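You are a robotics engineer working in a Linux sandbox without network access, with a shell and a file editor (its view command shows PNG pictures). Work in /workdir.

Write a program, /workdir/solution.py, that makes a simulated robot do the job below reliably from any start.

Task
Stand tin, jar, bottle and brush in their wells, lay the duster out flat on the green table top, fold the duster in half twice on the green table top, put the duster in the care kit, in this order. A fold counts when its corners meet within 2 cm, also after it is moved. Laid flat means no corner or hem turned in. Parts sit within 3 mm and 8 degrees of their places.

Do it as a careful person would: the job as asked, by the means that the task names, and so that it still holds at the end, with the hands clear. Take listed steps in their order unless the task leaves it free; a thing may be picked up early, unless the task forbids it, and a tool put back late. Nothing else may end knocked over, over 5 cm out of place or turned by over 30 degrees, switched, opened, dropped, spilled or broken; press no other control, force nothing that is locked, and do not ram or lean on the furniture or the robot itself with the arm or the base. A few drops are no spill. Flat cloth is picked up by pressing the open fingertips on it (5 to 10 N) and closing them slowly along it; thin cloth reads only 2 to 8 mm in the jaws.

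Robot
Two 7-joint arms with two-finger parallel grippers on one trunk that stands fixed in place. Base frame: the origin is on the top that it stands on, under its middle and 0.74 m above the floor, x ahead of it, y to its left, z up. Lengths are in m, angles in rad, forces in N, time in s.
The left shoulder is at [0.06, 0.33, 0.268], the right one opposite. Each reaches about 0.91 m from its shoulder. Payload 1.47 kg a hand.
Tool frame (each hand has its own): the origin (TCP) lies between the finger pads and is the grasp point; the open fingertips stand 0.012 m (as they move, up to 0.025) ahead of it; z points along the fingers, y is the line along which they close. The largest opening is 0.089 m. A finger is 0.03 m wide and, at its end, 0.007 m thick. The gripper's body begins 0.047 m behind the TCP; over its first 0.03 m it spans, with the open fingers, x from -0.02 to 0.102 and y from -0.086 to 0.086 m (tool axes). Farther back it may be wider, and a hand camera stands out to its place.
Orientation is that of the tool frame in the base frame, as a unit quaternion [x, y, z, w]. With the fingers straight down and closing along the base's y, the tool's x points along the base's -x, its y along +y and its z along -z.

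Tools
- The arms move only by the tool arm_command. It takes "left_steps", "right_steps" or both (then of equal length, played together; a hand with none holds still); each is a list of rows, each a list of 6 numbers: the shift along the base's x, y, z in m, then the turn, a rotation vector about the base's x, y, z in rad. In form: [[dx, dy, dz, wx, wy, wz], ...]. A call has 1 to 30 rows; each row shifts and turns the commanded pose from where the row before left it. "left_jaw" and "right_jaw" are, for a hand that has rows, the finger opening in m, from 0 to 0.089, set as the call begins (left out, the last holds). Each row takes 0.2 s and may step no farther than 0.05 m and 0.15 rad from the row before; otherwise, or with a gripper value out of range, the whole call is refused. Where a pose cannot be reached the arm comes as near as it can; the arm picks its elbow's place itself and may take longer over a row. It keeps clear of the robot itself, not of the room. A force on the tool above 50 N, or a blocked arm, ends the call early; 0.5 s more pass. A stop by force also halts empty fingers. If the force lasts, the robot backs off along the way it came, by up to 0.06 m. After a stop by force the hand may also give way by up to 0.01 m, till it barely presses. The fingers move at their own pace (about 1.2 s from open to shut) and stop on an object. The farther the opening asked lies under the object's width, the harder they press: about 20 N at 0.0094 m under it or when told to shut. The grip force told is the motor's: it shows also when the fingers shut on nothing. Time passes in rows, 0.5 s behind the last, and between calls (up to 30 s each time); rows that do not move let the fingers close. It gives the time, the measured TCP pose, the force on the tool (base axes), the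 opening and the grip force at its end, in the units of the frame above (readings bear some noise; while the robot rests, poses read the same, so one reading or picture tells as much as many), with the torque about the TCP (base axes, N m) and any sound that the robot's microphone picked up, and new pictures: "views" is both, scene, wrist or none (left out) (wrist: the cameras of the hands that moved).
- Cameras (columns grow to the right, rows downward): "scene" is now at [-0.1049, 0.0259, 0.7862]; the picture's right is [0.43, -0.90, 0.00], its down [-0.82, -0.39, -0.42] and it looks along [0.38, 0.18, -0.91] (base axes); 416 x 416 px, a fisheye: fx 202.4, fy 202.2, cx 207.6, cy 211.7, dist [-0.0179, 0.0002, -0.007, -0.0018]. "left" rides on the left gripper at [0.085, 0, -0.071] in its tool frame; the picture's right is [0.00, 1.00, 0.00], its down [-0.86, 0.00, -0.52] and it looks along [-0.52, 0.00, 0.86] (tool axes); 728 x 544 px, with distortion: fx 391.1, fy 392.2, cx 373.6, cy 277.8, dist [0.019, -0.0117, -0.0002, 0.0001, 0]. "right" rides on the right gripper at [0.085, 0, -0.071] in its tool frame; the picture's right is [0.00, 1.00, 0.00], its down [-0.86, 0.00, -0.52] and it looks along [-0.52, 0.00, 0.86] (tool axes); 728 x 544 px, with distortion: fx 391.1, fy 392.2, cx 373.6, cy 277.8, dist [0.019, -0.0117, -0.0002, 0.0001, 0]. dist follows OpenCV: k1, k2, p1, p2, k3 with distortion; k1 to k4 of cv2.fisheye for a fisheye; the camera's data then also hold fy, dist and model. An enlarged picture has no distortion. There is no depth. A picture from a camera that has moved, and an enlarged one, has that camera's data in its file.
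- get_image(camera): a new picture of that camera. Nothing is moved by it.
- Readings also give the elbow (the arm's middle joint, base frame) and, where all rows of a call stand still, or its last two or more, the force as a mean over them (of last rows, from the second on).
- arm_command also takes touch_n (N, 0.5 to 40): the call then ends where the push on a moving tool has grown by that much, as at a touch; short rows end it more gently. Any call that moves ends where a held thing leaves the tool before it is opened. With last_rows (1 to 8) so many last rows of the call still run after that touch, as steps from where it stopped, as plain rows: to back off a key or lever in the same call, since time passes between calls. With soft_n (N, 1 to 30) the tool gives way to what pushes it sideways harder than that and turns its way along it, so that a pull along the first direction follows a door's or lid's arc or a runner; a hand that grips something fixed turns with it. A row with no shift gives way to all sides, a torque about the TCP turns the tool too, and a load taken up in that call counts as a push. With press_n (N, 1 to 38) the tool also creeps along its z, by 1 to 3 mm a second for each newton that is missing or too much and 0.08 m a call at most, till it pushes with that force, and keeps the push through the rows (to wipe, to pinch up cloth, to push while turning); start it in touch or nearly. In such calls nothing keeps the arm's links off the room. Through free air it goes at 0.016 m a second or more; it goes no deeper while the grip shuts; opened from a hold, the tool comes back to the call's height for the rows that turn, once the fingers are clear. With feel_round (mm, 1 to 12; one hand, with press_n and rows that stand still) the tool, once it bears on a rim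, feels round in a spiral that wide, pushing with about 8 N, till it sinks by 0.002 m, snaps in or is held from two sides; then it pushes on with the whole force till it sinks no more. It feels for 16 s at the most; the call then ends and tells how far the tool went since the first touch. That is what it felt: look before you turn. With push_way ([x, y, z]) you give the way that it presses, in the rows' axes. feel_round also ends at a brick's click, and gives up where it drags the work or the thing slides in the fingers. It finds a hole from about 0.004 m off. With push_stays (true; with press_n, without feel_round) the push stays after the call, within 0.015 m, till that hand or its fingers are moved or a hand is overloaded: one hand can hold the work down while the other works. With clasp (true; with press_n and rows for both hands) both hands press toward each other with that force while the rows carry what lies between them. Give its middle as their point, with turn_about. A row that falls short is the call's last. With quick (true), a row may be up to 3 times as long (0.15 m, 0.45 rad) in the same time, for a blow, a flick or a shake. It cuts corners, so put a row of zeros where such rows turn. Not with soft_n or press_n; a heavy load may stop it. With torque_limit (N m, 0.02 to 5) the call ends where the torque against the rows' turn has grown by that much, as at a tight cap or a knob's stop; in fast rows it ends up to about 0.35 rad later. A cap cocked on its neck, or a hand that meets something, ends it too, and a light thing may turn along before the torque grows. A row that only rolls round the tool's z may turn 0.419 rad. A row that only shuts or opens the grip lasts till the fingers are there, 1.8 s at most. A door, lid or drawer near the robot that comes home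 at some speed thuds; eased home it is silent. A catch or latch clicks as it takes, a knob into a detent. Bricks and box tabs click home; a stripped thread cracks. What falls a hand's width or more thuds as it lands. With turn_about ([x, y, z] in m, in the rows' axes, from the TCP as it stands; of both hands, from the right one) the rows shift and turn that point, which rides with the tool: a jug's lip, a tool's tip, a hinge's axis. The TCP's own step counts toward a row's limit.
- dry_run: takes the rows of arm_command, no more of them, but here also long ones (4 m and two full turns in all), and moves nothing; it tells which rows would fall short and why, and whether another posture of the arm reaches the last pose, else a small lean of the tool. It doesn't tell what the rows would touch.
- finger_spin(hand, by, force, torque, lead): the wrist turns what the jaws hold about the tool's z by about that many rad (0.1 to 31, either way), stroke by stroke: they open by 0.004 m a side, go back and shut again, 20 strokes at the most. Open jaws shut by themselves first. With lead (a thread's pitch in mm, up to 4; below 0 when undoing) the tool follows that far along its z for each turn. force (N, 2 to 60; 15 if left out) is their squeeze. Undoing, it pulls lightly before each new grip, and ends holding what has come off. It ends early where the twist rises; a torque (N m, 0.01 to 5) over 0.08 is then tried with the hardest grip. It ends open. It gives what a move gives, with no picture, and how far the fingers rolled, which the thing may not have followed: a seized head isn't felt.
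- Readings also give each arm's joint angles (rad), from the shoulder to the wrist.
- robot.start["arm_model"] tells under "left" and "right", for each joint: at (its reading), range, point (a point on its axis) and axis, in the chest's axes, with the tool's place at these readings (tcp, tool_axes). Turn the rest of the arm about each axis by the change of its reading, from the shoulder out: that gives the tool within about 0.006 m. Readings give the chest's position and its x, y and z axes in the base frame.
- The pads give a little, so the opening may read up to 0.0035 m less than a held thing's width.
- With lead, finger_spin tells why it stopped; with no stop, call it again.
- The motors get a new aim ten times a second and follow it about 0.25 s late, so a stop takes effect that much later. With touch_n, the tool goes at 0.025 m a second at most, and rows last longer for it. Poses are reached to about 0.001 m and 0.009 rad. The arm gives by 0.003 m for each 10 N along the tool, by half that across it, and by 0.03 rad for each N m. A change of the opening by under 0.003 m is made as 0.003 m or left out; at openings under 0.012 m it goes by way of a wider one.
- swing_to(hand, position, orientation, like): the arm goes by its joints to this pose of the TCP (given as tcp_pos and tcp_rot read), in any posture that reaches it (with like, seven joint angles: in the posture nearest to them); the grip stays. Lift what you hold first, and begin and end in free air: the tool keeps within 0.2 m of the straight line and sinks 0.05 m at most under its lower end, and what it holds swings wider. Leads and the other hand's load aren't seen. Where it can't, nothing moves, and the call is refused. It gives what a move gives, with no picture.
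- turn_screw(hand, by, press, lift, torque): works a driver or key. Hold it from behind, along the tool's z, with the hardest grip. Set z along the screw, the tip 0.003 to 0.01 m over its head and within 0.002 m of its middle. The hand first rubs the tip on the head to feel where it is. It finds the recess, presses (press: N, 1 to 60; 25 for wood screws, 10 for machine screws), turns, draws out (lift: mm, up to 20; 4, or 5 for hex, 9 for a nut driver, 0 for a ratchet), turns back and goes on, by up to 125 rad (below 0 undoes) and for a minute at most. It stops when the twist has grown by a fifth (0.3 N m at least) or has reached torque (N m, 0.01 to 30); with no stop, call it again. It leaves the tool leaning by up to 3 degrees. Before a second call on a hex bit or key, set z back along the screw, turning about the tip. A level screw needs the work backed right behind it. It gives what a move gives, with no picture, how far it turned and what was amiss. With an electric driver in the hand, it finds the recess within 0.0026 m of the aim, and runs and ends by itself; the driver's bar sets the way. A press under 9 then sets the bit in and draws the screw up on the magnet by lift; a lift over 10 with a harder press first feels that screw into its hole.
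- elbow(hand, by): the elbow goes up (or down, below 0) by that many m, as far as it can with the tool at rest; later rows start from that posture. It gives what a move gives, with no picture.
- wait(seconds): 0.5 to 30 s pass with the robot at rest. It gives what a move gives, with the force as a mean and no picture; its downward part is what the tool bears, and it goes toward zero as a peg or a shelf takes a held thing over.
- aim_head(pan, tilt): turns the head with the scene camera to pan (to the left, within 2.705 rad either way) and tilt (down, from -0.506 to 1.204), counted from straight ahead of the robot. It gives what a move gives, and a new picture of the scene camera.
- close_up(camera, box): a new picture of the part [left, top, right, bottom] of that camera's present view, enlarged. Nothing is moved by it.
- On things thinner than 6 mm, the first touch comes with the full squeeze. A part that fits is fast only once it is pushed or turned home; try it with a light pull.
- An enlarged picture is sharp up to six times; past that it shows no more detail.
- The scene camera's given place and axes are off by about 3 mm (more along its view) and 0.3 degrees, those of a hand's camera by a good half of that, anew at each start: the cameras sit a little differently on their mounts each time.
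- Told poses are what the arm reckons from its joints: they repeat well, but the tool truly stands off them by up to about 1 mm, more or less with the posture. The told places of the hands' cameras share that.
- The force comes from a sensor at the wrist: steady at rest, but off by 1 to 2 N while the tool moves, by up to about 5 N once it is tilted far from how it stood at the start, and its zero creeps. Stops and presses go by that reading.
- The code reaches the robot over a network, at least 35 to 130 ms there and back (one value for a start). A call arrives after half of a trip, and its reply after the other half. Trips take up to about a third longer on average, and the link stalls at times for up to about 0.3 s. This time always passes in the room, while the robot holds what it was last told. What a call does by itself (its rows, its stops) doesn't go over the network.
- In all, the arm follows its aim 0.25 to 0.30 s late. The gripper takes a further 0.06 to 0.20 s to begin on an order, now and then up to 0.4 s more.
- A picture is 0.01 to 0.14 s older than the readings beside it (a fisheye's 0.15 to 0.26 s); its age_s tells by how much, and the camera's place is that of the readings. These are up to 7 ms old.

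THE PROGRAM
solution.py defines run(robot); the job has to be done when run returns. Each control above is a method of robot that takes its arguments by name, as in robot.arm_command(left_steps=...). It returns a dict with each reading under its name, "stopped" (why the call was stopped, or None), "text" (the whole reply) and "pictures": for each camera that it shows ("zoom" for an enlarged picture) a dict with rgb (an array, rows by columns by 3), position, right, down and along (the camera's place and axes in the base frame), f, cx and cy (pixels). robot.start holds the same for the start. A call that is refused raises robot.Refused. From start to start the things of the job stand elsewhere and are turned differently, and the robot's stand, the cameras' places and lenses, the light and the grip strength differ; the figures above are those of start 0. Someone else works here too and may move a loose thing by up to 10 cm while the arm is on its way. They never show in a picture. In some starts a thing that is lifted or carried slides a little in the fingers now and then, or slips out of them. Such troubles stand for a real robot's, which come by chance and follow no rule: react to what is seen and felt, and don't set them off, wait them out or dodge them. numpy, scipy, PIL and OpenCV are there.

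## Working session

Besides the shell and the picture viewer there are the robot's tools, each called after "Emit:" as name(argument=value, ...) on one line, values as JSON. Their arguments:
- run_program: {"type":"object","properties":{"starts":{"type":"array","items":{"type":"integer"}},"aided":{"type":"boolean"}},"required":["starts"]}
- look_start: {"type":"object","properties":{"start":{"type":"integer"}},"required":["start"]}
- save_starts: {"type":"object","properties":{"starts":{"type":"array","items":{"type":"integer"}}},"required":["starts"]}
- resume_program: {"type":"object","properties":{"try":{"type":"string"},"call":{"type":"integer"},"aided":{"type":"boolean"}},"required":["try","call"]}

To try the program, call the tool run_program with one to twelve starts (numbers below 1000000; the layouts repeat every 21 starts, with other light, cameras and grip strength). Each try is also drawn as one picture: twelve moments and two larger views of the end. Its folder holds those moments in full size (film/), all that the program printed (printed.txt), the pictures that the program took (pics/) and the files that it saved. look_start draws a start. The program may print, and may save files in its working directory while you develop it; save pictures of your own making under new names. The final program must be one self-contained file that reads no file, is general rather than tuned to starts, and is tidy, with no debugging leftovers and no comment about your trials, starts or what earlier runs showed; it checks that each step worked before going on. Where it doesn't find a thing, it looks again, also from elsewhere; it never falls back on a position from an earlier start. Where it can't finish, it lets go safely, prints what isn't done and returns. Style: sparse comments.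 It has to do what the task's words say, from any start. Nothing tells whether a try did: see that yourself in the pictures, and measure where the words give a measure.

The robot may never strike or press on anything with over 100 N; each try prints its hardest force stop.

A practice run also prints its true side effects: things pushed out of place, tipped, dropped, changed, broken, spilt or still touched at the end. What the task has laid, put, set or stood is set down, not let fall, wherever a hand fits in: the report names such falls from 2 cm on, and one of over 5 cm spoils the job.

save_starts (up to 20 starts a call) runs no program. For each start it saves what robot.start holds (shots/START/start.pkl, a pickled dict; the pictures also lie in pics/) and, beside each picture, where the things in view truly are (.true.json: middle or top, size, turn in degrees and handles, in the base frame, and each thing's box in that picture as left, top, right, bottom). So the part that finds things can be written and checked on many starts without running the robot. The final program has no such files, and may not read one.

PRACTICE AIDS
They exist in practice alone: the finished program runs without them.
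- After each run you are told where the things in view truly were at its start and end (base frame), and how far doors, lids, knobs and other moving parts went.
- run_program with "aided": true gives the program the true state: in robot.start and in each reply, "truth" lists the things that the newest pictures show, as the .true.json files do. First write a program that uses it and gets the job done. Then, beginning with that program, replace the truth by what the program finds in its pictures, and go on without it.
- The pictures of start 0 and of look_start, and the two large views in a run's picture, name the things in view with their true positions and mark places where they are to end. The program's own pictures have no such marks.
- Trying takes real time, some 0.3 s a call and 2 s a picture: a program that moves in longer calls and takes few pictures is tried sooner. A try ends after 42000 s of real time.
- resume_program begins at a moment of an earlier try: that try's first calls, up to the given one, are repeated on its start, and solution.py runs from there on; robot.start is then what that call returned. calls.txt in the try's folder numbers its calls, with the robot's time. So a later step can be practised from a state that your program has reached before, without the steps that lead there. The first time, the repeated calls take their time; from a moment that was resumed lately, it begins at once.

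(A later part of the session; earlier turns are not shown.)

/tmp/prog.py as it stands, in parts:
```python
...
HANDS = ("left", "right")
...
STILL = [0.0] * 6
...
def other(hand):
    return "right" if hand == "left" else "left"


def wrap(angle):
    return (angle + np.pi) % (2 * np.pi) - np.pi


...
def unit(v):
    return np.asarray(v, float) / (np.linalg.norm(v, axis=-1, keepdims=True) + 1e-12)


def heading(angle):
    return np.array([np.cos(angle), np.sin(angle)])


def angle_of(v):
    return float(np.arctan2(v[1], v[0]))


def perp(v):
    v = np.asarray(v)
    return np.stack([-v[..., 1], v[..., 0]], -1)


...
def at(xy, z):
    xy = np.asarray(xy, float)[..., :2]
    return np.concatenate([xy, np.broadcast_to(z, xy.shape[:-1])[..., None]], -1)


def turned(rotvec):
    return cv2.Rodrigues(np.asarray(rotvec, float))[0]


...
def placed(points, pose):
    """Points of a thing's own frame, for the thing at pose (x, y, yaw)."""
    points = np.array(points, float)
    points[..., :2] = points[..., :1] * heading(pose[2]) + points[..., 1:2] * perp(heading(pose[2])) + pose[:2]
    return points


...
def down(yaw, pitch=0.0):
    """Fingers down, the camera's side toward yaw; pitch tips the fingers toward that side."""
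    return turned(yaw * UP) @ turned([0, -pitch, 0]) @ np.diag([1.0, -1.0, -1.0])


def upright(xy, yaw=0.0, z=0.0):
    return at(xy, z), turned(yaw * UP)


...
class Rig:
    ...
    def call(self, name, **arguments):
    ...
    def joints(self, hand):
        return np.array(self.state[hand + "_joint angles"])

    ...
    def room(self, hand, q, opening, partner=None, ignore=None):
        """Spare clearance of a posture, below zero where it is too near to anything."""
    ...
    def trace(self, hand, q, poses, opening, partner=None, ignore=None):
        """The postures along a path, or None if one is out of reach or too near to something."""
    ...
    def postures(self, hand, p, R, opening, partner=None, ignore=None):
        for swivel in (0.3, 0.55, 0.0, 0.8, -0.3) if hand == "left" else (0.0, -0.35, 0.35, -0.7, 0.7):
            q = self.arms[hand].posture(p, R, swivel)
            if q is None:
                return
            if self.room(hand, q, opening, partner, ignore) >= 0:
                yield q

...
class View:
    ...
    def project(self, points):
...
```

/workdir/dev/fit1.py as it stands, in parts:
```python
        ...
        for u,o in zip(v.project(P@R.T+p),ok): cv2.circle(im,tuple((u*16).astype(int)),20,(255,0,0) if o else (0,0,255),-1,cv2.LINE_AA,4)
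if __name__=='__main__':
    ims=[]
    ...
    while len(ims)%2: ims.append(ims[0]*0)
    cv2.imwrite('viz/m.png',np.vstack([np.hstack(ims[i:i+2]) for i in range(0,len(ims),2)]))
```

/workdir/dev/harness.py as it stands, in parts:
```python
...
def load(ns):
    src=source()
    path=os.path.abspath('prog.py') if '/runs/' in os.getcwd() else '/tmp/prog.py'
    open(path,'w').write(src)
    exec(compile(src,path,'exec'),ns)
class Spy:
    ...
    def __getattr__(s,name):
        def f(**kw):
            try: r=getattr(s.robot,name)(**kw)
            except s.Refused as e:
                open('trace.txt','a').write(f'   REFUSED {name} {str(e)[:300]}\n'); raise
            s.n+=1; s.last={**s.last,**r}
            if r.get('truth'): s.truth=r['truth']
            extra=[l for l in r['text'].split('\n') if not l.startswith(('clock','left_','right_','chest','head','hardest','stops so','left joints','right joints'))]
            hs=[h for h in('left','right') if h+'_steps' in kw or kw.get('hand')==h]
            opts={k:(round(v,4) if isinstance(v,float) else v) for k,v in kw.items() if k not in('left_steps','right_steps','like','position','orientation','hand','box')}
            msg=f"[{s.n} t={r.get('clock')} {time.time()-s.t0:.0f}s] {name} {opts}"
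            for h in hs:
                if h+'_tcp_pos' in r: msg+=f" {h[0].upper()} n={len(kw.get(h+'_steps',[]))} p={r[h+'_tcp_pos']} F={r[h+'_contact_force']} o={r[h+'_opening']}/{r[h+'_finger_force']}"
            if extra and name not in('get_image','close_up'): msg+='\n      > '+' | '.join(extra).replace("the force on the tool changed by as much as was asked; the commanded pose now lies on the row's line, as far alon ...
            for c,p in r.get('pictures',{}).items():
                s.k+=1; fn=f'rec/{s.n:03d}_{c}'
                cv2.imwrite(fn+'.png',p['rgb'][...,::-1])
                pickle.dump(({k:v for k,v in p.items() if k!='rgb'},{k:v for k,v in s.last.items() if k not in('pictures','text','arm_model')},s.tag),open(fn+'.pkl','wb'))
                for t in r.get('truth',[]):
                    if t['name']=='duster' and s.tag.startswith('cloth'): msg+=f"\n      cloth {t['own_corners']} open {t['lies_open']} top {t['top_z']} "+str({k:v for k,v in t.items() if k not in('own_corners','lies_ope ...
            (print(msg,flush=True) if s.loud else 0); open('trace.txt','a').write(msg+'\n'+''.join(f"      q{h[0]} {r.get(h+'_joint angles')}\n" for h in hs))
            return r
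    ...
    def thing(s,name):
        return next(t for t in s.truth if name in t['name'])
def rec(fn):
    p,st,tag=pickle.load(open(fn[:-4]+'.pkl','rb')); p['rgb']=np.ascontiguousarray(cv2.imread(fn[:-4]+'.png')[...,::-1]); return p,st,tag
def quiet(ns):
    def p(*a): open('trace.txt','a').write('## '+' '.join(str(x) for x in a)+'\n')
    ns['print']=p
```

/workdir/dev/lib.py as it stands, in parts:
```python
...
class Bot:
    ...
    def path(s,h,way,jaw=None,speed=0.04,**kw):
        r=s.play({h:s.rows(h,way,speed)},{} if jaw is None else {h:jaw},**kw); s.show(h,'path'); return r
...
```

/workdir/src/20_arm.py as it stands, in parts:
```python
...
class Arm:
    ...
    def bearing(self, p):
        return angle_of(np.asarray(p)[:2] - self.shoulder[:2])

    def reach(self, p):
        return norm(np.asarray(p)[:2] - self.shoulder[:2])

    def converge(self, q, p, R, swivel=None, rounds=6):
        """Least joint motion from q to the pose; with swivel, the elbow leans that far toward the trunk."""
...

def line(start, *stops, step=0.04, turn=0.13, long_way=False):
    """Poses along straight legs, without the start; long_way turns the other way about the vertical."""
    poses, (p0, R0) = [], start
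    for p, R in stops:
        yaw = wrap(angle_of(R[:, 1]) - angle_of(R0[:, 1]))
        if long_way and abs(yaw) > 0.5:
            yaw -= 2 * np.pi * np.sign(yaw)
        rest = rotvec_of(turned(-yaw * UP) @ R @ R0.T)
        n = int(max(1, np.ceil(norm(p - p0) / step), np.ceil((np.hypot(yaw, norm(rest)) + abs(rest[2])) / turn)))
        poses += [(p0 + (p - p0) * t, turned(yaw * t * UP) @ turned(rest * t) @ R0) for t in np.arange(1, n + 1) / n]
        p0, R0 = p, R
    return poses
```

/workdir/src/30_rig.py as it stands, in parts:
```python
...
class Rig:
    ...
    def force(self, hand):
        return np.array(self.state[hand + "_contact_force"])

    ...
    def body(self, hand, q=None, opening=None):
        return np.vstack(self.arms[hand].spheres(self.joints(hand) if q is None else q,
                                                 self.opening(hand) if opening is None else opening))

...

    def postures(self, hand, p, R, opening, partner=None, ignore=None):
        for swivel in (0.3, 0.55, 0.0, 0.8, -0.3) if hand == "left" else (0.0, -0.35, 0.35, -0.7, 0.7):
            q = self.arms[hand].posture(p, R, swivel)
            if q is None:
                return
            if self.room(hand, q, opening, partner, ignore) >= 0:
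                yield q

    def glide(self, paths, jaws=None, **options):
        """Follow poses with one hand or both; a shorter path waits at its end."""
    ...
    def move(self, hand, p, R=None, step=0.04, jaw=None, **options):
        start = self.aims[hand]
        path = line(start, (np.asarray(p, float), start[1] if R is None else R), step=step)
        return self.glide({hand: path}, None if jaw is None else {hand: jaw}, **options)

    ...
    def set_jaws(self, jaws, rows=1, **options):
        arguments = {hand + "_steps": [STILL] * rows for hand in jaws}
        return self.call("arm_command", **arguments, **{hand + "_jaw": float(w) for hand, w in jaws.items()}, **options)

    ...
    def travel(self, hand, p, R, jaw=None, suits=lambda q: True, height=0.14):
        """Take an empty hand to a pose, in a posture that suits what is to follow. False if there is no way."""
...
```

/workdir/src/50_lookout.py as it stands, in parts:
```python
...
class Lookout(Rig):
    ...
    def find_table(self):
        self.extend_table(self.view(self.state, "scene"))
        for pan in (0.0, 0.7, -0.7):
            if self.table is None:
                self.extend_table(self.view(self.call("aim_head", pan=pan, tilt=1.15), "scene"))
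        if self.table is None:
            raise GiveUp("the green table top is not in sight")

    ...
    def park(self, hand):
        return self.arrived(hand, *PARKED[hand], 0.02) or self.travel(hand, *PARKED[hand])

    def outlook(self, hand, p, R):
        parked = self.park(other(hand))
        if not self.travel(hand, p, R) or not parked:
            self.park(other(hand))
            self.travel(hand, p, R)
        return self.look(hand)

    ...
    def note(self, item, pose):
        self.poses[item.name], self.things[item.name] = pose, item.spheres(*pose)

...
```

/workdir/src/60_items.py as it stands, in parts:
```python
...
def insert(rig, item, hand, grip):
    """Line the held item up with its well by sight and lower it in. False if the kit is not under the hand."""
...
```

```bash
cd /workdir && cat > solution.py <<'E'
import sys; sys.path.insert(0,'/workdir/dev')
import harness; harness.load(globals())
def run(robot):
    robot=harness.Spy(robot); g=Lookout(robot)
    g.find_table()
    harness.quiet(globals()); robot.tag='cloth'
    c=np.array(robot.thing('duster')['centre'])
    for yaw,h in ((0.0,0.36),(-1.2,0.3)):
        R=down(yaw,0.54); p=at(c,h)-R@[0.085,0,-0.071]
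        g.outlook('left',p,R)
        if h>0.33: g.call('close_up',camera='left',box=[174,128,574,428])
E
```

```text
(no output)
```

Emit:
run_program(starts=[0,2,4,7,8,13], aided=true)

```text
start 0: the program ran to its end; ended at 20 s after 12 calls; force stops 0; side effects: none; picture: runs/014_start0/film.png
truly, at the start (base frame, m): care kit middle [0.475, -0.272, 0.015], turned 90.0 degrees; horsehair brush middle [0.245, -0.115, 0.018], turned 24.0 degrees; balm tin middle [0.222, 0.001, 0.014], turned -157.0 degrees; wax jar middle [0.261, -0.302, 0.021], turned -78.0 degrees; lotion bottle middle [0.315, -0.152, 0.042], turned -2.0 degrees; duster middle [0.33, 0.166, 0.022], its own corners [[0.363, 0.05, 0.003], [0.333, 0.152, 0.001], [0.224, 0.227, 0.001], [0.368, 0.131, 0.039]], 19% lying open; green table top top [0.25, 0.012, 0.0], turned 0.0 degrees; care kit top [0.475, -0.221, 0.005], turned 90.0 degrees
truly, at the end (base frame, m): care kit middle [0.475, -0.272, 0.015], turned 90.0 degrees; horsehair brush middle [0.245, -0.115, 0.018], turned 24.0 degrees; balm tin middle [0.222, 0.001, 0.014], turned -157.0 degrees; wax jar middle [0.261, -0.302, 0.021], turned -78.0 degrees; lotion bottle middle [0.315, -0.152, 0.042], turned -2.0 degrees; duster middle [0.33, 0.166, 0.022], its own corners [[0.363, 0.05, 0.003], [0.333, 0.152, 0.001], [0.224, 0.227, 0.001], [0.368, 0.131, 0.039]], 19% lying open; green table top top [0.25, 0.012, 0.0], turned 0.0 degrees; care kit top [0.475, -0.221, 0.005], turned 90.0 degrees

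start 2: the program ran to its end; ended at 14 s after 8 calls; force stops 0; side effects: none; picture: runs/014_start2/film.png
truly, at the start (base frame, m): care kit middle [0.446, -0.211, 0.015], turned 89.0 degrees; horsehair brush middle [0.196, -0.072, 0.018], turned -155.0 degrees; balm tin middle [0.058, -0.196, 0.014], turned 173.0 degrees; wax jar middle [0.232, -0.367, 0.021], turned 79.0 degrees; lotion bottle middle [0.296, -0.381, 0.042], turned 95.0 degrees; duster middle [0.375, 0.19, 0.02], its own corners [[0.407, 0.06, 0.001], [0.388, 0.19, 0.001], [0.276, 0.295, 0.001], [0.43, 0.174, 0.021]], 20% lying open; green table top top [0.25, 0.012, 0.0], turned 0.0 degrees; care kit top [0.447, -0.161, 0.005], turned 89.0 degrees
truly, at the end (base frame, m): care kit middle [0.446, -0.211, 0.015], turned 89.0 degrees; horsehair brush middle [0.196, -0.072, 0.018], turned -155.0 degrees; balm tin middle [0.058, -0.196, 0.014], turned 173.0 degrees; wax jar middle [0.232, -0.367, 0.021], turned 79.0 degrees; lotion bottle middle [0.296, -0.381, 0.042], turned 95.0 degrees; duster middle [0.375, 0.19, 0.02], its own corners [[0.407, 0.06, 0.001], [0.388, 0.19, 0.001], [0.276, 0.295, 0.001], [0.43, 0.174, 0.021]], 20% lying open; green table top top [0.25, 0.012, 0.0], turned 0.0 degrees; care kit top [0.447, -0.161, 0.005], turned 89.0 degrees

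start 4: the program ran to its end; ended at 16 s after 9 calls; force stops 0; side effects: none; picture: runs/014_start4/film.png
truly, at the start (base frame, m): care kit middle [0.46, -0.238, 0.015], turned 89.0 degrees; horsehair brush middle [0.238, -0.107, 0.018], turned 162.0 degrees; balm tin middle [0.263, -0.349, 0.014], turned -115.0 degrees; wax jar middle [0.166, -0.18, 0.021], turned 34.0 degrees; lotion bottle middle [0.327, 0.007, 0.042], turned 154.0 degrees; duster middle [0.32, 0.21, 0.016], its own corners [[0.358, 0.094, 0.001], [0.325, 0.194, 0.001], [0.223, 0.299, 0.001], [0.392, 0.233, 0.001]], 25% lying open; green table top top [0.25, 0.012, 0.0], turned 0.0 degrees; care kit top [0.461, -0.188, 0.005], turned 89.0 degrees
truly, at the end (base frame, m): care kit middle [0.46, -0.238, 0.015], turned 89.0 degrees; horsehair brush middle [0.238, -0.107, 0.018], turned 162.0 degrees; balm tin middle [0.263, -0.349, 0.014], turned -115.0 degrees; wax jar middle [0.166, -0.18, 0.021], turned 34.0 degrees; lotion bottle middle [0.327, 0.007, 0.042], turned 154.0 degrees; duster middle [0.32, 0.21, 0.016], its own corners [[0.358, 0.094, 0.001], [0.325, 0.194, 0.001], [0.223, 0.299, 0.001], [0.392, 0.233, 0.001]], 25% lying open; green table top top [0.25, 0.012, 0.0], turned 0.0 degrees; care kit top [0.461, -0.188, 0.005], turned 89.0 degrees

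start 7: the program ran to its end; ended at 18 s after 10 calls; force stops 0; side effects: none; picture: runs/014_start7/film.png
truly, at the start (base frame, m): care kit middle [0.455, -0.215, 0.015], turned -99.0 degrees; horsehair brush middle [0.191, -0.169, 0.018], turned 9.0 degrees; balm tin middle [0.25, -0.307, 0.014], turned -55.0 degrees; wax jar middle [0.326, -0.424, 0.021], turned 68.0 degrees; lotion bottle middle [0.281, -0.176, 0.042], turned 54.0 degrees; duster middle [0.354, 0.2, 0.016], its own corners [[0.398, 0.084, 0.002], [0.412, 0.186, 0.003], [0.272, 0.303, 0.001], [0.31, 0.17, 0.001]], 28% lying open; green table top top [0.25, 0.012, 0.0], turned 0.0 degrees; care kit top [0.447, -0.265, 0.005], turned -99.0 degrees
truly, at the end (base frame, m): care kit middle [0.455, -0.215, 0.015], turned -99.0 degrees; horsehair brush middle [0.191, -0.169, 0.018], turned 9.0 degrees; balm tin middle [0.25, -0.307, 0.014], turned -55.0 degrees; wax jar middle [0.326, -0.424, 0.021], turned 68.0 degrees; lotion bottle middle [0.281, -0.176, 0.042], turned 54.0 degrees; duster middle [0.354, 0.2, 0.016], its own corners [[0.398, 0.084, 0.002], [0.412, 0.186, 0.003], [0.272, 0.303, 0.001], [0.31, 0.17, 0.001]], 28% lying open; green table top top [0.25, 0.012, 0.0], turned 0.0 degrees; care kit top [0.447, -0.265, 0.005], turned -99.0 degrees

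start 8: the program ran to its end; ended at 22 s after 12 calls; force stops 0; side effects: none; picture: runs/014_start8/film.png
truly, at the start (base frame, m): care kit middle [0.401, -0.145, 0.015], turned 92.0 degrees; horsehair brush middle [0.06, -0.122, 0.018], turned -6.0 degrees; balm tin middle [0.199, -0.009, 0.014], turned -31.0 degrees; wax jar middle [0.256, -0.354, 0.021], turned 6.0 degrees; lotion bottle middle [0.183, -0.138, 0.042], turned 7.0 degrees; duster middle [0.3, 0.184, 0.02], its own corners [[0.373, 0.084, 0.003], [0.319, 0.184, 0.001], [0.181, 0.221, 0.001], [0.344, 0.189, 0.048]], 20% lying open; green table top top [0.2, 0.062, 0.0], turned 0.0 degrees; care kit top [0.4, -0.095, 0.005], turned 92.0 degrees
truly, at the end (base frame, m): care kit middle [0.401, -0.145, 0.015], turned 92.0 degrees; horsehair brush middle [0.06, -0.122, 0.018], turned -6.0 degrees; balm tin middle [0.199, -0.009, 0.014], turned -31.0 degrees; wax jar middle [0.256, -0.354, 0.021], turned 6.0 degrees; lotion bottle middle [0.183, -0.138, 0.042], turned 7.0 degrees; duster middle [0.3, 0.184, 0.02], its own corners [[0.373, 0.084, 0.003], [0.319, 0.184, 0.001], [0.181, 0.221, 0.001], [0.344, 0.189, 0.048]], 20% lying open; green table top top [0.2, 0.062, 0.0], turned 0.0 degrees; care kit top [0.4, -0.095, 0.005], turned 92.0 degrees

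start 13: the program ran to its end; ended at 21 s after 12 calls; force stops 0; side effects: none; picture: runs/014_start13/film.png
truly, at the start (base frame, m): care kit middle [0.456, -0.263, 0.015], turned 93.0 degrees; horsehair brush middle [0.165, -0.086, 0.018], turned 117.0 degrees; balm tin middle [0.27, -0.079, 0.014], turned -59.0 degrees; wax jar middle [0.279, -0.286, 0.021], turned -133.0 degrees; lotion bottle middle [0.084, -0.22, 0.042], turned -50.0 degrees; duster middle [0.314, 0.17, 0.018], its own corners [[0.331, 0.046, 0.001], [0.356, 0.149, 0.001], [0.231, 0.278, 0.001], [0.355, 0.153, 0.052]], 20% lying open; green table top top [0.25, 0.012, 0.0], turned 0.0 degrees; care kit top [0.454, -0.212, 0.005], turned 93.0 degrees
truly, at the end (base frame, m): care kit middle [0.456, -0.263, 0.015], turned 93.0 degrees; horsehair brush middle [0.165, -0.086, 0.018], turned 117.0 degrees; balm tin middle [0.27, -0.079, 0.014], turned -59.0 degrees; wax jar middle [0.279, -0.286, 0.021], turned -133.0 degrees; lotion bottle middle [0.084, -0.22, 0.042], turned -50.0 degrees; duster middle [0.314, 0.17, 0.018], its own corners [[0.331, 0.046, 0.001], [0.356, 0.149, 0.001], [0.231, 0.278, 0.001], [0.355, 0.153, 0.052]], 20% lying open; green table top top [0.25, 0.012, 0.0], turned 0.0 degrees; care kit top [0.454, -0.212, 0.005], turned 93.0 degrees
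```

```bash
cd /workdir && cat > dev/cshow.py <<'E'
"""cshow.py cols width pics...: pictures with the true corners marked"""
import sys; sys.path.insert(0,'/workdir/dev')
from fit1 import *
def marked(f,crop=False):
    p,st,tag=harness.rec(f); v=View(p); im=p['rgb'][...,::-1].copy()
    for t in st.get('truth') or []:
        if t['name']=='duster':
            for i,u in enumerate(v.project(np.array(t['own_corners']))):
                u=tuple(int(x) for x in u.clip(-999,9999)); cv2.circle(im,u,7,(255,255,0),1,cv2.LINE_AA); cv2.putText(im,str(i),(u[0]+8,u[1]-4),0,0.6,(255,255,0),1,cv2.LINE_AA)
    return im
def montage(ims,names,cols,w,out='viz/m.png'):
    h=int(w*544/728); cs=[]
    for im,n in zip(ims,names):
        s=min(w/im.shape[1],h/im.shape[0]); im=cv2.resize(im,None,fx=s,fy=s,interpolation=cv2.INTER_AREA if s<1 else cv2.INTER_CUBIC)
        c=np.zeros((h,w,3),np.uint8); c[:min(h,im.shape[0]),:min(w,im.shape[1])]=im[:h,:w]; cv2.putText(c,n,(3,14),0,0.45,(255,255,255),1); cs.append(c)
    while len(cs)%cols: cs.append(cs[0]*0)
    cv2.imwrite(out,np.vstack([np.hstack(cs[i:i+cols]) for i in range(0,len(cs),cols)]))
def short(f): return f.split('/')[-3][-11:].replace('start','s')+' '+f.split('/')[-1][:-4]
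if __name__=='__main__':
    fs=sys.argv[3:]; montage([marked(f) for f in fs],[short(f) for f in fs],int(sys.argv[1]),int(sys.argv[2]))
E
ls runs/014_start0/rec; python dev/cshow.py 3 640 runs/014_*/rec/*zoom.png
```

```text
008_left.pkl
008_left.png
009_zoom.pkl
009_zoom.png
012_left.pkl
012_left.png
```

View /workdir/viz/m.png

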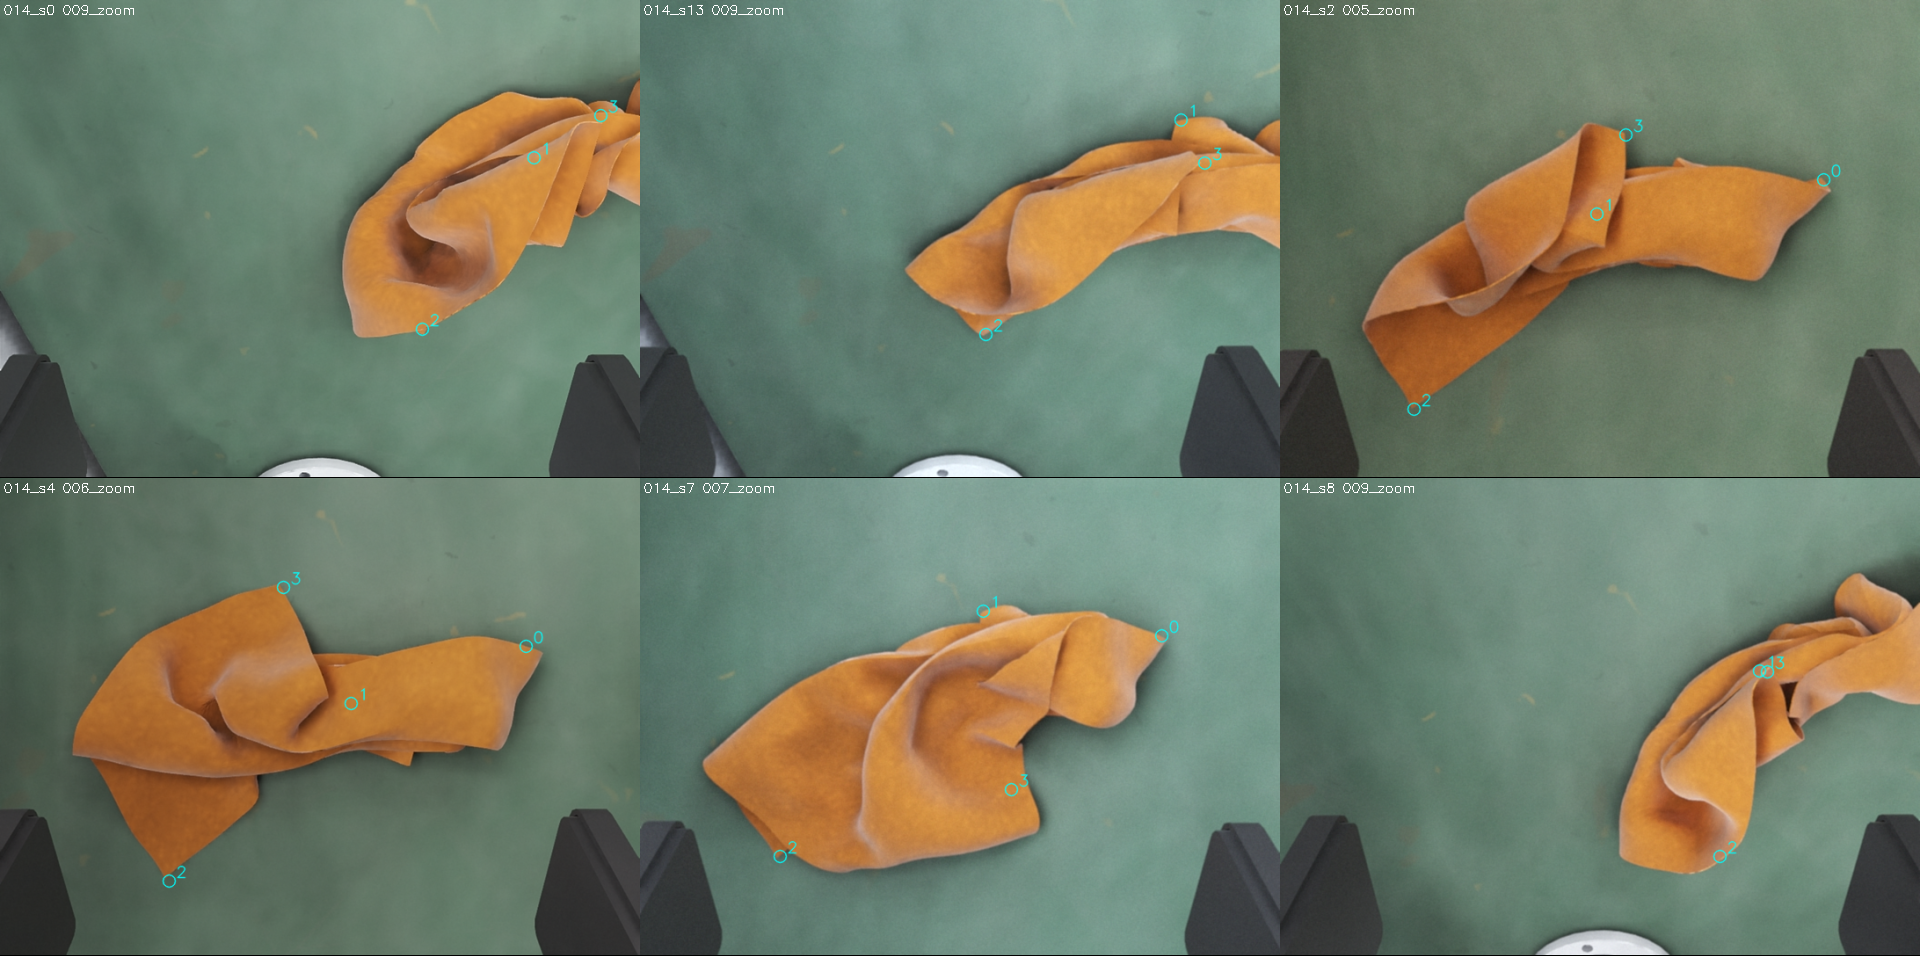

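```bash
cd /workdir && cat > dev/fake.py <<'E'
import sys; sys.path.insert(0,'/workdir/dev')
from fit1 import *
import json
class Fake:
    Refused=ValueError
    def __init__(s,i=0): s.start=pickle.load(open(f'/workdir/shots/{i}/start.pkl','rb'))
def things(i):
    T=json.load(open(f'/workdir/shots/{i}/pics/000_scene.true.json')); return T if isinstance(T,list) else T.get('things',T)
def rig_for(i,cls=None):
    g=(cls or Lookout)(Fake(i)); g.find_table()
    k=[t for t in things(i) if t['name']=='care kit' and 'centre' in t][0]
    g.kit=np.r_[k['centre'][:2],np.radians(k['yaw'])]
    for it in ITEMS: g.filled.add(it.name); g.note(it,upright(placed(it.well,g.kit),g.kit[2],WELL_FLOOR))
    return g
E
cat > /tmp/t.py <<'E'
import sys; sys.path.insert(0,'/workdir/dev')
from fake import *
for i in range(21):
    g=rig_for(i); c=placed(KIT_HALF*[[1,1],[1,-1],[-1,-1],[-1,1]],g.kit)
    print(i,g.table.round(2),'kit x',c[:,0].min().round(2),c[:,0].max().round(2),'ymax',c[:,1].max().round(2),end=' || ' if i%2==0 else '\n')
g=rig_for(0); g.things={}; g.kit=None; far=np.array([[5,5,5,0.01]])
t0=time.time(); n=0
for hand,b in (('left',-0.3),('right',0.9)):
  for z in (0.03,0.18,0.33,0.45):
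    s=f'\n{hand} z={z}: '
    for tilt in (-0.6,-0.3,0,0.3,0.6):
        ok=[]
        for r in np.arange(0.08,0.95,0.02):
            n+=1
            if next(g.postures(hand,at(g.arms[hand].shoulder[:2]+r*heading(b),z),down(b,tilt),0.01,far),None) is not None: ok.append(r)
        s+=f' {tilt}:{min(ok):.2f}-{max(ok):.2f}' if ok else f' {tilt}:none'
    print(s,end='')
print((time.time()-t0)/n)
q=g.joints('left'); t0=time.time()
for _ in range(100): g.room('left',q,0.01,far)
print((time.time()-t0)/100)
E
python /tmp/t.py
```

```text
0 [-0.1   0.59 -0.33  0.48] kit x 0.37 0.58 ymax -0.12 || 1 [-0.15  0.54 -0.4   0.53] kit x 0.29 0.51 ymax -0.04
2 [-0.09  0.6  -0.45  0.48] kit x 0.34 0.55 ymax -0.06 || 3 [-0.1   0.6  -0.44  0.48] kit x 0.37 0.58 ymax -0.13
4 [-0.1   0.59 -0.44  0.47] kit x 0.36 0.56 ymax -0.08 || 5 [-0.1   0.6  -0.09  0.52] kit x 0.33 0.57 ymax 0.01
6 [-0.1   0.6  -0.44  0.48] kit x 0.35 0.56 ymax -0.07 || 7 [-0.1   0.6  -0.13  0.48] kit x 0.33 0.58 ymax -0.05
8 [-0.14  0.54 -0.02  0.52] kit x 0.29 0.51 ymax 0.01 || 9 [-0.09  0.6  -0.45  0.48] kit x 0.34 0.57 ymax -0.06
10 [-0.1   0.6  -0.32  0.48] kit x 0.31 0.56 ymax -0.1 || 11 [ 0.09  0.6  -0.44  0.48] kit x 0.35 0.56 ymax -0.11
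12 [ 0.11  0.6  -0.46  0.48] kit x 0.36 0.58 ymax -0.01 || 13 [-0.1   0.6  -0.44  0.48] kit x 0.35 0.57 ymax -0.11
14 [-0.1   0.6  -0.24  0.48] kit x 0.33 0.54 ymax -0.06 || 15 [-0.09  0.6  -0.09  0.52] kit x 0.34 0.57 ymax -0.05
16 [-0.1   0.59 -0.45  0.48] kit x 0.33 0.57 ymax -0.03 || 17 [-0.14  0.56 -0.39  0.53] kit x 0.31 0.52 ymax -0.05
18 [-0.1   0.58 -0.44  0.48] kit x 0.36 0.58 ymax -0.04 || 19 [-0.14  0.55 -0.4   0.54] kit x 0.26 0.46 ymax 0.05
20 [-0.1   0.6  -0.44  0.48] kit x 0.34 0.54 ymax -0.1 || 
left z=0.03:  -0.6:0.08-0.54 -0.3:0.14-0.54 0:0.22-0.56 0.3:0.26-0.58 0.6:0.26-0.62
left z=0.18:  -0.6:0.08-0.54 -0.3:0.08-0.54 0:0.12-0.56 0.3:0.24-0.58 0.6:0.32-0.62
left z=0.33:  -0.6:0.08-0.48 -0.3:0.08-0.54 0:0.12-0.56 0.3:0.18-0.58 0.6:0.10-0.62
left z=0.45:  -0.6:0.08-0.40 -0.3:0.08-0.46 0:0.12-0.56 0.3:0.18-0.58 0.6:0.08-0.62
right z=0.03:  -0.6:0.08-0.56 -0.3:0.14-0.64 0:0.22-0.72 0.3:0.26-0.78 0.6:0.26-0.84
right z=0.18:  -0.6:0.08-0.54 -0.3:0.08-0.62 0:0.10-0.70 0.3:0.24-0.78 0.6:0.32-0.84
right z=0.33:  -0.6:0.08-0.48 -0.3:0.08-0.56 0:0.10-0.64 0.3:0.08-0.72 0.6:0.08-0.80
right z=0.45:  -0.6:0.08-0.40 -0.3:0.08-0.46 0:0.10-0.56 0.3:0.08-0.64 0.6:0.08-0.740.004515066742897034
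0.000396425724029541
```

```bash
cd /workdir && python - <<'E'
s=open('src/20_arm.py').read()
s=s.replace("def line(start, *stops, step=0.04, turn=0.13, long_way=False):","def line(start, *stops, step=0.04, turn=0.13, long_way=False, least=1):")
s=s.replace("n = int(max(1, np.ceil(","n = int(max(least, np.ceil(")
s=s.rstrip('\n')+'''


def together(start, *stops, **pace):
    """Paths of equal length for the hands of these {hand: pose} stops."""
    paths = {hand: [] for hand in start}
    for a, b in zip((start,) + stops, stops):
        count = max(len(line(a[hand], b[hand], **pace)) for hand in start)
        for hand in start:
            paths[hand] += line(a[hand], b[hand], least=count, **pace)
    return paths


'''
open('src/20_arm.py','w').write(s)
s=open('src/30_rig.py').read()
s=s.replace('''    def postures(self''','''    def trace_both(self, paths, start=None, opening=0.01):
        """The postures at the end of paths played together, or None."""
        def room():
            return min(self.room(hand, q[hand], opening, self.body(other(hand), q[other(hand)], opening)) for hand in paths)

        q = {hand: self.joints(hand) for hand in HANDS} | (start or {})
        floor = min(0.0, room() - 0.001)
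        for poses in zip(*paths.values()):
            for hand, pose in zip(paths, poses):
                q[hand] = self.arms[hand].converge(q[hand], *pose)
                if q[hand] is None:
                    return None
            if room() < floor:
                return None
        return q

    def postures(self''')
open('src/30_rig.py','w').write(s)
E
cat > dev/exp.py <<'E'
def leaning(rig, hand, p, yaw):
    arm = rig.arms[hand]
    tilt = np.interp(arm.reach(p) + 0.3 * max(p[2] - 0.15, 0), [0.1, 0.24, 0.58, 0.85], [-0.45, 0, 0, 0.6])
    return np.asarray(p, float), turned(at(-tilt * perp(heading(arm.bearing(p))), 0.0)) @ down(yaw)
def setup(robot):
    robot=harness.Spy(robot); g=Lookout(robot); robot.tag='cloth'
    g.table=np.array([-0.09,0.59,-0.45,0.475])
    harness.quiet(globals())
    return robot,g
def corners(robot): return np.array(robot.thing('duster')['own_corners'])
def now(g,hands=HANDS): return {h:g.aims[h] for h in hands}
def play(g,*stops,step=0.04,**o):
    paths=together(now(g,stops[0]),*stops,step=step)
    if g.trace_both(paths) is None: print('PLAN FAILS')
    return g.glide(paths,**o)
def snap(g,*cams):
    for c in cams or ('scene',): g.call('get_image',camera=c)
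def overhead(g,c,h=0.42,hand='left'):
    for yaw in (0.0,-0.4,0.4,-0.8):
        R=down(yaw,0.45); p=at(c,h)-R@[0.085,0,-0.071]
        if g.park(other(hand)) and g.travel(hand,p,R): break
    snap(g,hand)
def pinch(g,spots,jaw=0.04,press=7):
    for h,(xy,yaw) in spots.items():
        ok=g.travel(h,at(xy,0.1),down(yaw),jaw); print('travel',h,ok)
    play(g,{h:(at(xy,0.045),down(yaw)) for h,(xy,yaw) in spots.items()})
    for h,(xy,yaw) in spots.items():
        g.move(h,at(xy,0.01),step=0.005,touch_n=2.5)
    g.call('arm_command',**{h+'_steps':[STILL]*3 for h in spots},press_n=press)
    g.set_jaws({h:0 for h in spots},6,press_n=press)
def near_yaw(g,hand,xy,yaw):
    b=g.arms[hand].bearing(xy)+(0.6 if hand=='left' else -0.8)*0
    return b+wrap(2*(yaw-b))/2
E
cat > solution.py <<'E'
import sys; sys.path.insert(0,'/workdir/dev')
import harness; harness.load(globals()); exec(open('/workdir/dev/exp.py').read())
def run(robot):
    robot,g=setup(robot); C=corners(robot); m=np.array(robot.thing('duster')['centre'])[:2]
    spots={}
    g.park('right'); g.park('left')
    for h,k in (('left',2),('right',0)):
        d=unit(m-C[k,:2]); xy=C[k,:2]+0.03*d
        spots[h]=(xy,near_yaw(g,h,xy,angle_of(d)+(np.pi/2 if h=='left' else 0)))
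    print(spots)
    pinch(g,spots); snap(g,'left','right')
    play(g,{h:leaning(g,h,at(xy,0.08),yaw) for h,(xy,yaw) in spots.items()},
      {'left':leaning(g,'left',[0.5,0.27,0.3],0.0),'right':leaning(g,'right',[0.5,0.0,0.3],0.0)})
    snap(g,'scene')
    for i in range(12):
        r=play(g,{'left':(g.aims['left'][0]+[0,0.005,0],g.aims['left'][1]),'right':(g.aims['right'][0]-[0,0.005,0],g.aims['right'][1])})
        if g.force('right')[1]-g.force('left')[1]>4: break
    snap(g,'scene','left')
E
```

```text
(no output)
```

Emit:
run_program(starts=[2], aided=true)

```text
start 2: the program ran to its end; ended at 36 s after 24 calls; force stops 0; side effects: care cloth is still touched; picture: runs/015_start2/film.png
truly, at the start (base frame, m): care kit middle [0.446, -0.211, 0.015], turned 89.0 degrees; horsehair brush middle [0.196, -0.072, 0.018], turned -155.0 degrees; balm tin middle [0.058, -0.196, 0.014], turned 173.0 degrees; wax jar middle [0.232, -0.367, 0.021], turned 79.0 degrees; lotion bottle middle [0.296, -0.381, 0.042], turned 95.0 degrees; duster middle [0.375, 0.19, 0.02], its own corners [[0.407, 0.06, 0.001], [0.388, 0.19, 0.001], [0.276, 0.295, 0.001], [0.43, 0.174, 0.021]], 20% lying open; green table top top [0.25, 0.012, 0.0], turned 0.0 degrees; care kit top [0.447, -0.161, 0.005], turned 89.0 degrees
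truly, at the end (base frame, m): care kit middle [0.446, -0.211, 0.015], turned 89.0 degrees; horsehair brush middle [0.196, -0.072, 0.018], turned -155.0 degrees; balm tin middle [0.058, -0.196, 0.014], turned 173.0 degrees; wax jar middle [0.232, -0.367, 0.021], turned 79.0 degrees; lotion bottle middle [0.296, -0.381, 0.042], turned 95.0 degrees; duster middle [0.525, 0.127, 0.237], its own corners [[0.466, -0.043, 0.277], [0.519, 0.145, 0.101], [0.501, 0.315, 0.259], [0.531, 0.101, 0.143]], 15% lying open; green table top top [0.25, 0.012, 0.0], turned 0.0 degrees; care kit top [0.447, -0.161, 0.005], turned 89.0 degrees
```

```bash
cd /workdir && cat > dev/tr.sh <<'E'
#!/bin/bash
# condensed trace of the newest run (or $1)
d=${1:-$(ls -d /workdir/runs/* | tail -1)}
grep -v '^      q' $d/trace.txt | grep -v get_image | sed -e 's/arm_command //' -e "s/'//g" -e 's/ t=[0-9.]* [0-9]*s//' -e 's/, /,/g' -e 's/ {}//' | uniq | cut -c1-${W:-210}
E
chmod +x dev/tr.sh; dev/tr.sh | tail -32; d=$(ls -d runs/* | tail -1); python dev/cshow.py 3 600 $d/rec/*.png
```

```text
[1] R n=25 p=[0.3593,-0.3007,0.3301] F=[0.2,0.3,0.1] o=0.0888/0.0
[2] swing_to L n=0 p=[0.36,0.2405,0.3303] F=[0.0,-0.2,0.6] o=0.0888/0.1
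[3] L n=1 p=[0.3598,0.2397,0.3297] F=[-0.5,0.1,0.1] o=0.0888/0.1
## {left: (array([0.2966,0.2732]),0.7559948751934429),right: (array([0.3998,0.0891]),1.8121518173703004)}
[4] {left_jaw: 0.04} L n=9 p=[0.2967,0.2729,0.0998] F=[-0.2,0.2,-0.2] o=0.0396/0.1
## travel left True
[5] {right_jaw: 0.04} R n=17 p=[0.3996,0.0894,0.1003] F=[0.0,-0.1,0.4] o=0.04/0.0
## travel right True
[6] L n=2 p=[0.2962,0.2726,0.0448] F=[0.0,0.0,0.1] o=0.0396/0.0 R n=2 p=[0.3997,0.0894,0.0449] F=[0.2,-0.6,0.3] o=0.04/0.1
[7] {touch_n: 2.5} L n=7 p=[0.2974,0.2722,0.0257] F=[-0.4,-0.1,1.0] o=0.0396/0.1
      > stopped in row 6 (left hand): touch
[8] {touch_n: 2.5} R n=7 p=[0.3998,0.0898,0.0256] F=[0.4,-0.2,0.6] o=0.04/0.1
      > stopped in row 6 (right hand): touch
[9] {press_n: 7} L n=3 p=[0.2986,0.272,0.0251] F=[-2.2,0.0,9.9] o=0.0404/1.1 R n=3 p=[0.4007,0.0903,0.0242] F=[-0.8,-1.3,7.8] o=0.0404/1.5
[10] {left_jaw: 0.0,right_jaw: 0.0,press_n: 7} L n=6 p=[0.2986,0.2719,0.0259] F=[-0.5,0.9,6.9] o=0.002/23.9 R n=6 p=[0.4009,0.0904,0.0249] F=[-0.6,-1.0,7.4] o=0.002/23.6
      cloth [[0.421,0.071,0.013],[0.384,0.193,0.001],[0.292,0.282,0.0],[0.432,0.182,0.001]] open 0.19 top 0.065
[13] L n=16 p=[0.4987,0.2711,0.2978] F=[-0.4,-0.1,-0.6] o=0.002/24.2 R n=16 p=[0.4997,-0.0015,0.2953] F=[0.0,0.0,-0.2] o=0.002/23.7
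      cloth [[0.474,-0.016,0.28],[0.502,0.128,0.074],[0.501,0.285,0.269],[0.545,0.092,0.113]] open 0.2 top 0.295
[15] L n=1 p=[0.4983,0.2758,0.2974] F=[-0.3,-0.1,-0.3] o=0.002/24.0 R n=1 p=[0.4995,-0.0068,0.2951] F=[0.3,0.0,0.1] o=0.002/23.8
[16] L n=1 p=[0.4983,0.2815,0.2973] F=[-0.2,0.0,-0.3] o=0.002/23.9 R n=1 p=[0.4997,-0.0119,0.2951] F=[0.2,0.1,0.0] o=0.002/23.6
[17] L n=1 p=[0.498,0.2859,0.2972] F=[-0.1,0.1,-0.1] o=0.002/24.5 R n=1 p=[0.4993,-0.0169,0.2955] F=[0.1,0.2,0.3] o=0.002/23.5
[18] L n=1 p=[0.4988,0.2915,0.2973] F=[-0.2,-0.2,0.0] o=0.002/23.9 R n=1 p=[0.4996,-0.0222,0.2956] F=[0.1,0.0,-0.2] o=0.002/23.8
[19] L n=1 p=[0.4982,0.2955,0.2973] F=[0.0,-0.3,0.0] o=0.002/24.0 R n=1 p=[0.4996,-0.027,0.2951] F=[-0.1,0.2,-0.4] o=0.002/23.8
[20] L n=1 p=[0.4982,0.3009,0.2971] F=[-0.1,-1.0,-0.4] o=0.002/23.7 R n=1 p=[0.4998,-0.0323,0.295] F=[0.6,0.7,0.0] o=0.002/23.7
[21] L n=1 p=[0.499,0.3055,0.2972] F=[-0.1,-1.7,-0.1] o=0.002/23.4 R n=1 p=[0.4993,-0.0361,0.296] F=[0.2,1.7,0.1] o=0.002/23.7
[22] L n=1 p=[0.4987,0.31,0.297] F=[0.0,-2.8,0.1] o=0.002/24.0 R n=1 p=[0.4993,-0.0412,0.2949] F=[0.1,2.6,-0.3] o=0.002/23.6
      cloth [[0.466,-0.043,0.277],[0.521,0.145,0.101],[0.501,0.315,0.259],[0.53,0.101,0.143]] open 0.15 top 0.294
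      cloth [[0.466,-0.043,0.277],[0.52,0.145,0.101],[0.501,0.315,0.259],[0.531,0.101,0.143]] open 0.15 top 0.294
```

View /workdir/viz/m.png

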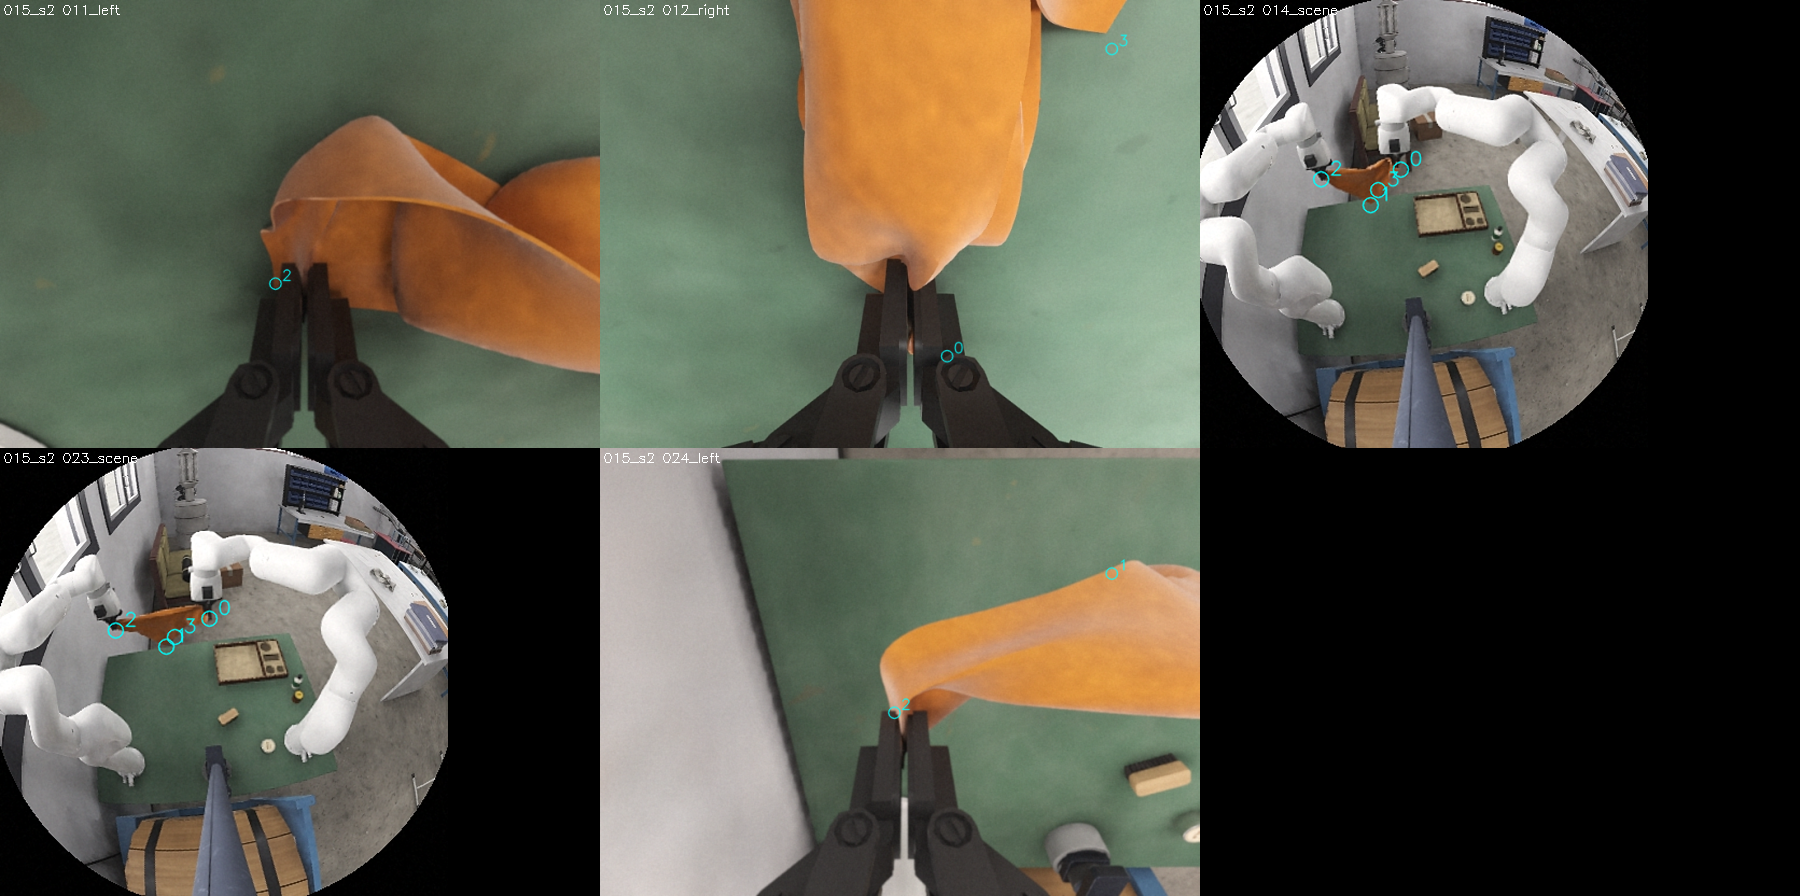

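```bash
cd /workdir && cat > solution.py <<'E'
import sys; sys.path.insert(0,'/workdir/dev')
import harness; harness.load(globals()); exec(open('/workdir/dev/exp.py').read())
def run(robot):
    robot,g=setup(robot)
    def both(x,z): return {'left':leaning(g,'left',[x,0.297,z],0.0),'right':leaning(g,'right',[x,-0.03,z],0.0)}
    play(g,both(0.56,0.25))
    play(g,both(0.34,0.04),both(0.28,0.032),step=0.02)
    snap(g,'scene')
    g.set_jaws({h:0.04 for h in HANDS})
    snap(g,'left','right')
    play(g,both(0.28,0.14))
    overhead(g,[0.38,0.14]); snap(g,'scene')
E
```

```text
(no output)
```

Emit:
resume_program(try="015_start2", call=24, aided=true)

```text
start 2: the program ran to its end; ended at 51 s after 11 calls; force stops 0; side effects: none; picture: runs/016_start2/film.png
truly, at the start (base frame, m): care kit middle [0.446, -0.211, 0.015], turned 89.0 degrees; horsehair brush middle [0.196, -0.072, 0.018], turned -155.0 degrees; balm tin middle [0.058, -0.196, 0.014], turned 173.0 degrees; wax jar middle [0.232, -0.367, 0.021], turned 79.0 degrees; lotion bottle middle [0.296, -0.381, 0.042], turned 95.0 degrees; duster middle [0.375, 0.19, 0.02], its own corners [[0.407, 0.06, 0.001], [0.388, 0.19, 0.001], [0.276, 0.295, 0.001], [0.43, 0.174, 0.021]], 20% lying open; green table top top [0.25, 0.012, 0.0], turned 0.0 degrees; care kit top [0.447, -0.161, 0.005], turned 89.0 degrees
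truly, at the end (base frame, m): care kit middle [0.446, -0.211, 0.015], turned 89.0 degrees; horsehair brush middle [0.196, -0.072, 0.018], turned -155.0 degrees; balm tin middle [0.058, -0.196, 0.014], turned 173.0 degrees; wax jar middle [0.232, -0.367, 0.021], turned 79.0 degrees; lotion bottle middle [0.296, -0.381, 0.042], turned 95.0 degrees; duster middle [0.332, 0.128, 0.006], its own corners [[0.255, -0.035, 0.01], [0.432, 0.142, 0.001], [0.283, 0.32, 0.001], [0.426, 0.088, 0.002]], 46% lying open; green table top top [0.25, 0.012, 0.0], turned 0.0 degrees; care kit top [0.447, -0.161, 0.005], turned 89.0 degrees
```

```bash
cd /workdir && dev/tr.sh | tail -32; d=$(ls -d runs/* | tail -1); python dev/cshow.py 3 600 $d/rec/*.png
```

```text
## PLAN FAILS
[1] L n=2 p=[0.5593,0.2981,0.251] F=[-0.2,-0.4,-0.1] o=0.002/24.0 R n=2 p=[0.5599,-0.0306,0.2498] F=[0.2,0.2,-0.1] o=0.002/24.5
[2] L n=20 p=[0.2803,0.2976,0.033] F=[0.1,-0.1,0.1] o=0.002/23.9 R n=20 p=[0.2811,-0.0304,0.032] F=[0.3,0.4,0.4] o=0.002/24.1
      cloth [[0.255,-0.022,0.015],[0.433,0.142,0.001],[0.281,0.31,0.001],[0.426,0.088,0.003]] open 0.4 top 0.033
[4] {left_jaw: 0.04,right_jaw: 0.04} L n=1 p=[0.2803,0.2976,0.033] F=[0.0,0.3,-0.1] o=0.04/0.0 R n=1 p=[0.2809,-0.0316,0.0322] F=[0.6,0.0,0.0] o=0.04/0.0
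      cloth [[0.255,-0.027,0.016],[0.432,0.142,0.001],[0.283,0.314,0.001],[0.426,0.088,0.002]] open 0.45 top 0.03
[7] L n=3 p=[0.2799,0.2984,0.14] F=[-0.1,0.0,-0.3] o=0.04/0.0 R n=3 p=[0.2803,-0.0307,0.14] F=[0.2,-0.1,0.0] o=0.04/0.1
[8] R n=9 p=[0.3608,-0.3004,0.3305] F=[0.0,0.2,0.1] o=0.04/0.1
[9] L n=7 p=[0.3348,0.1398,0.3203] F=[-0.3,-0.2,1.1] o=0.04/0.0
      cloth [[0.255,-0.035,0.01],[0.432,0.142,0.001],[0.283,0.32,0.001],[0.426,0.088,0.002]] open 0.46 top 0.03
```

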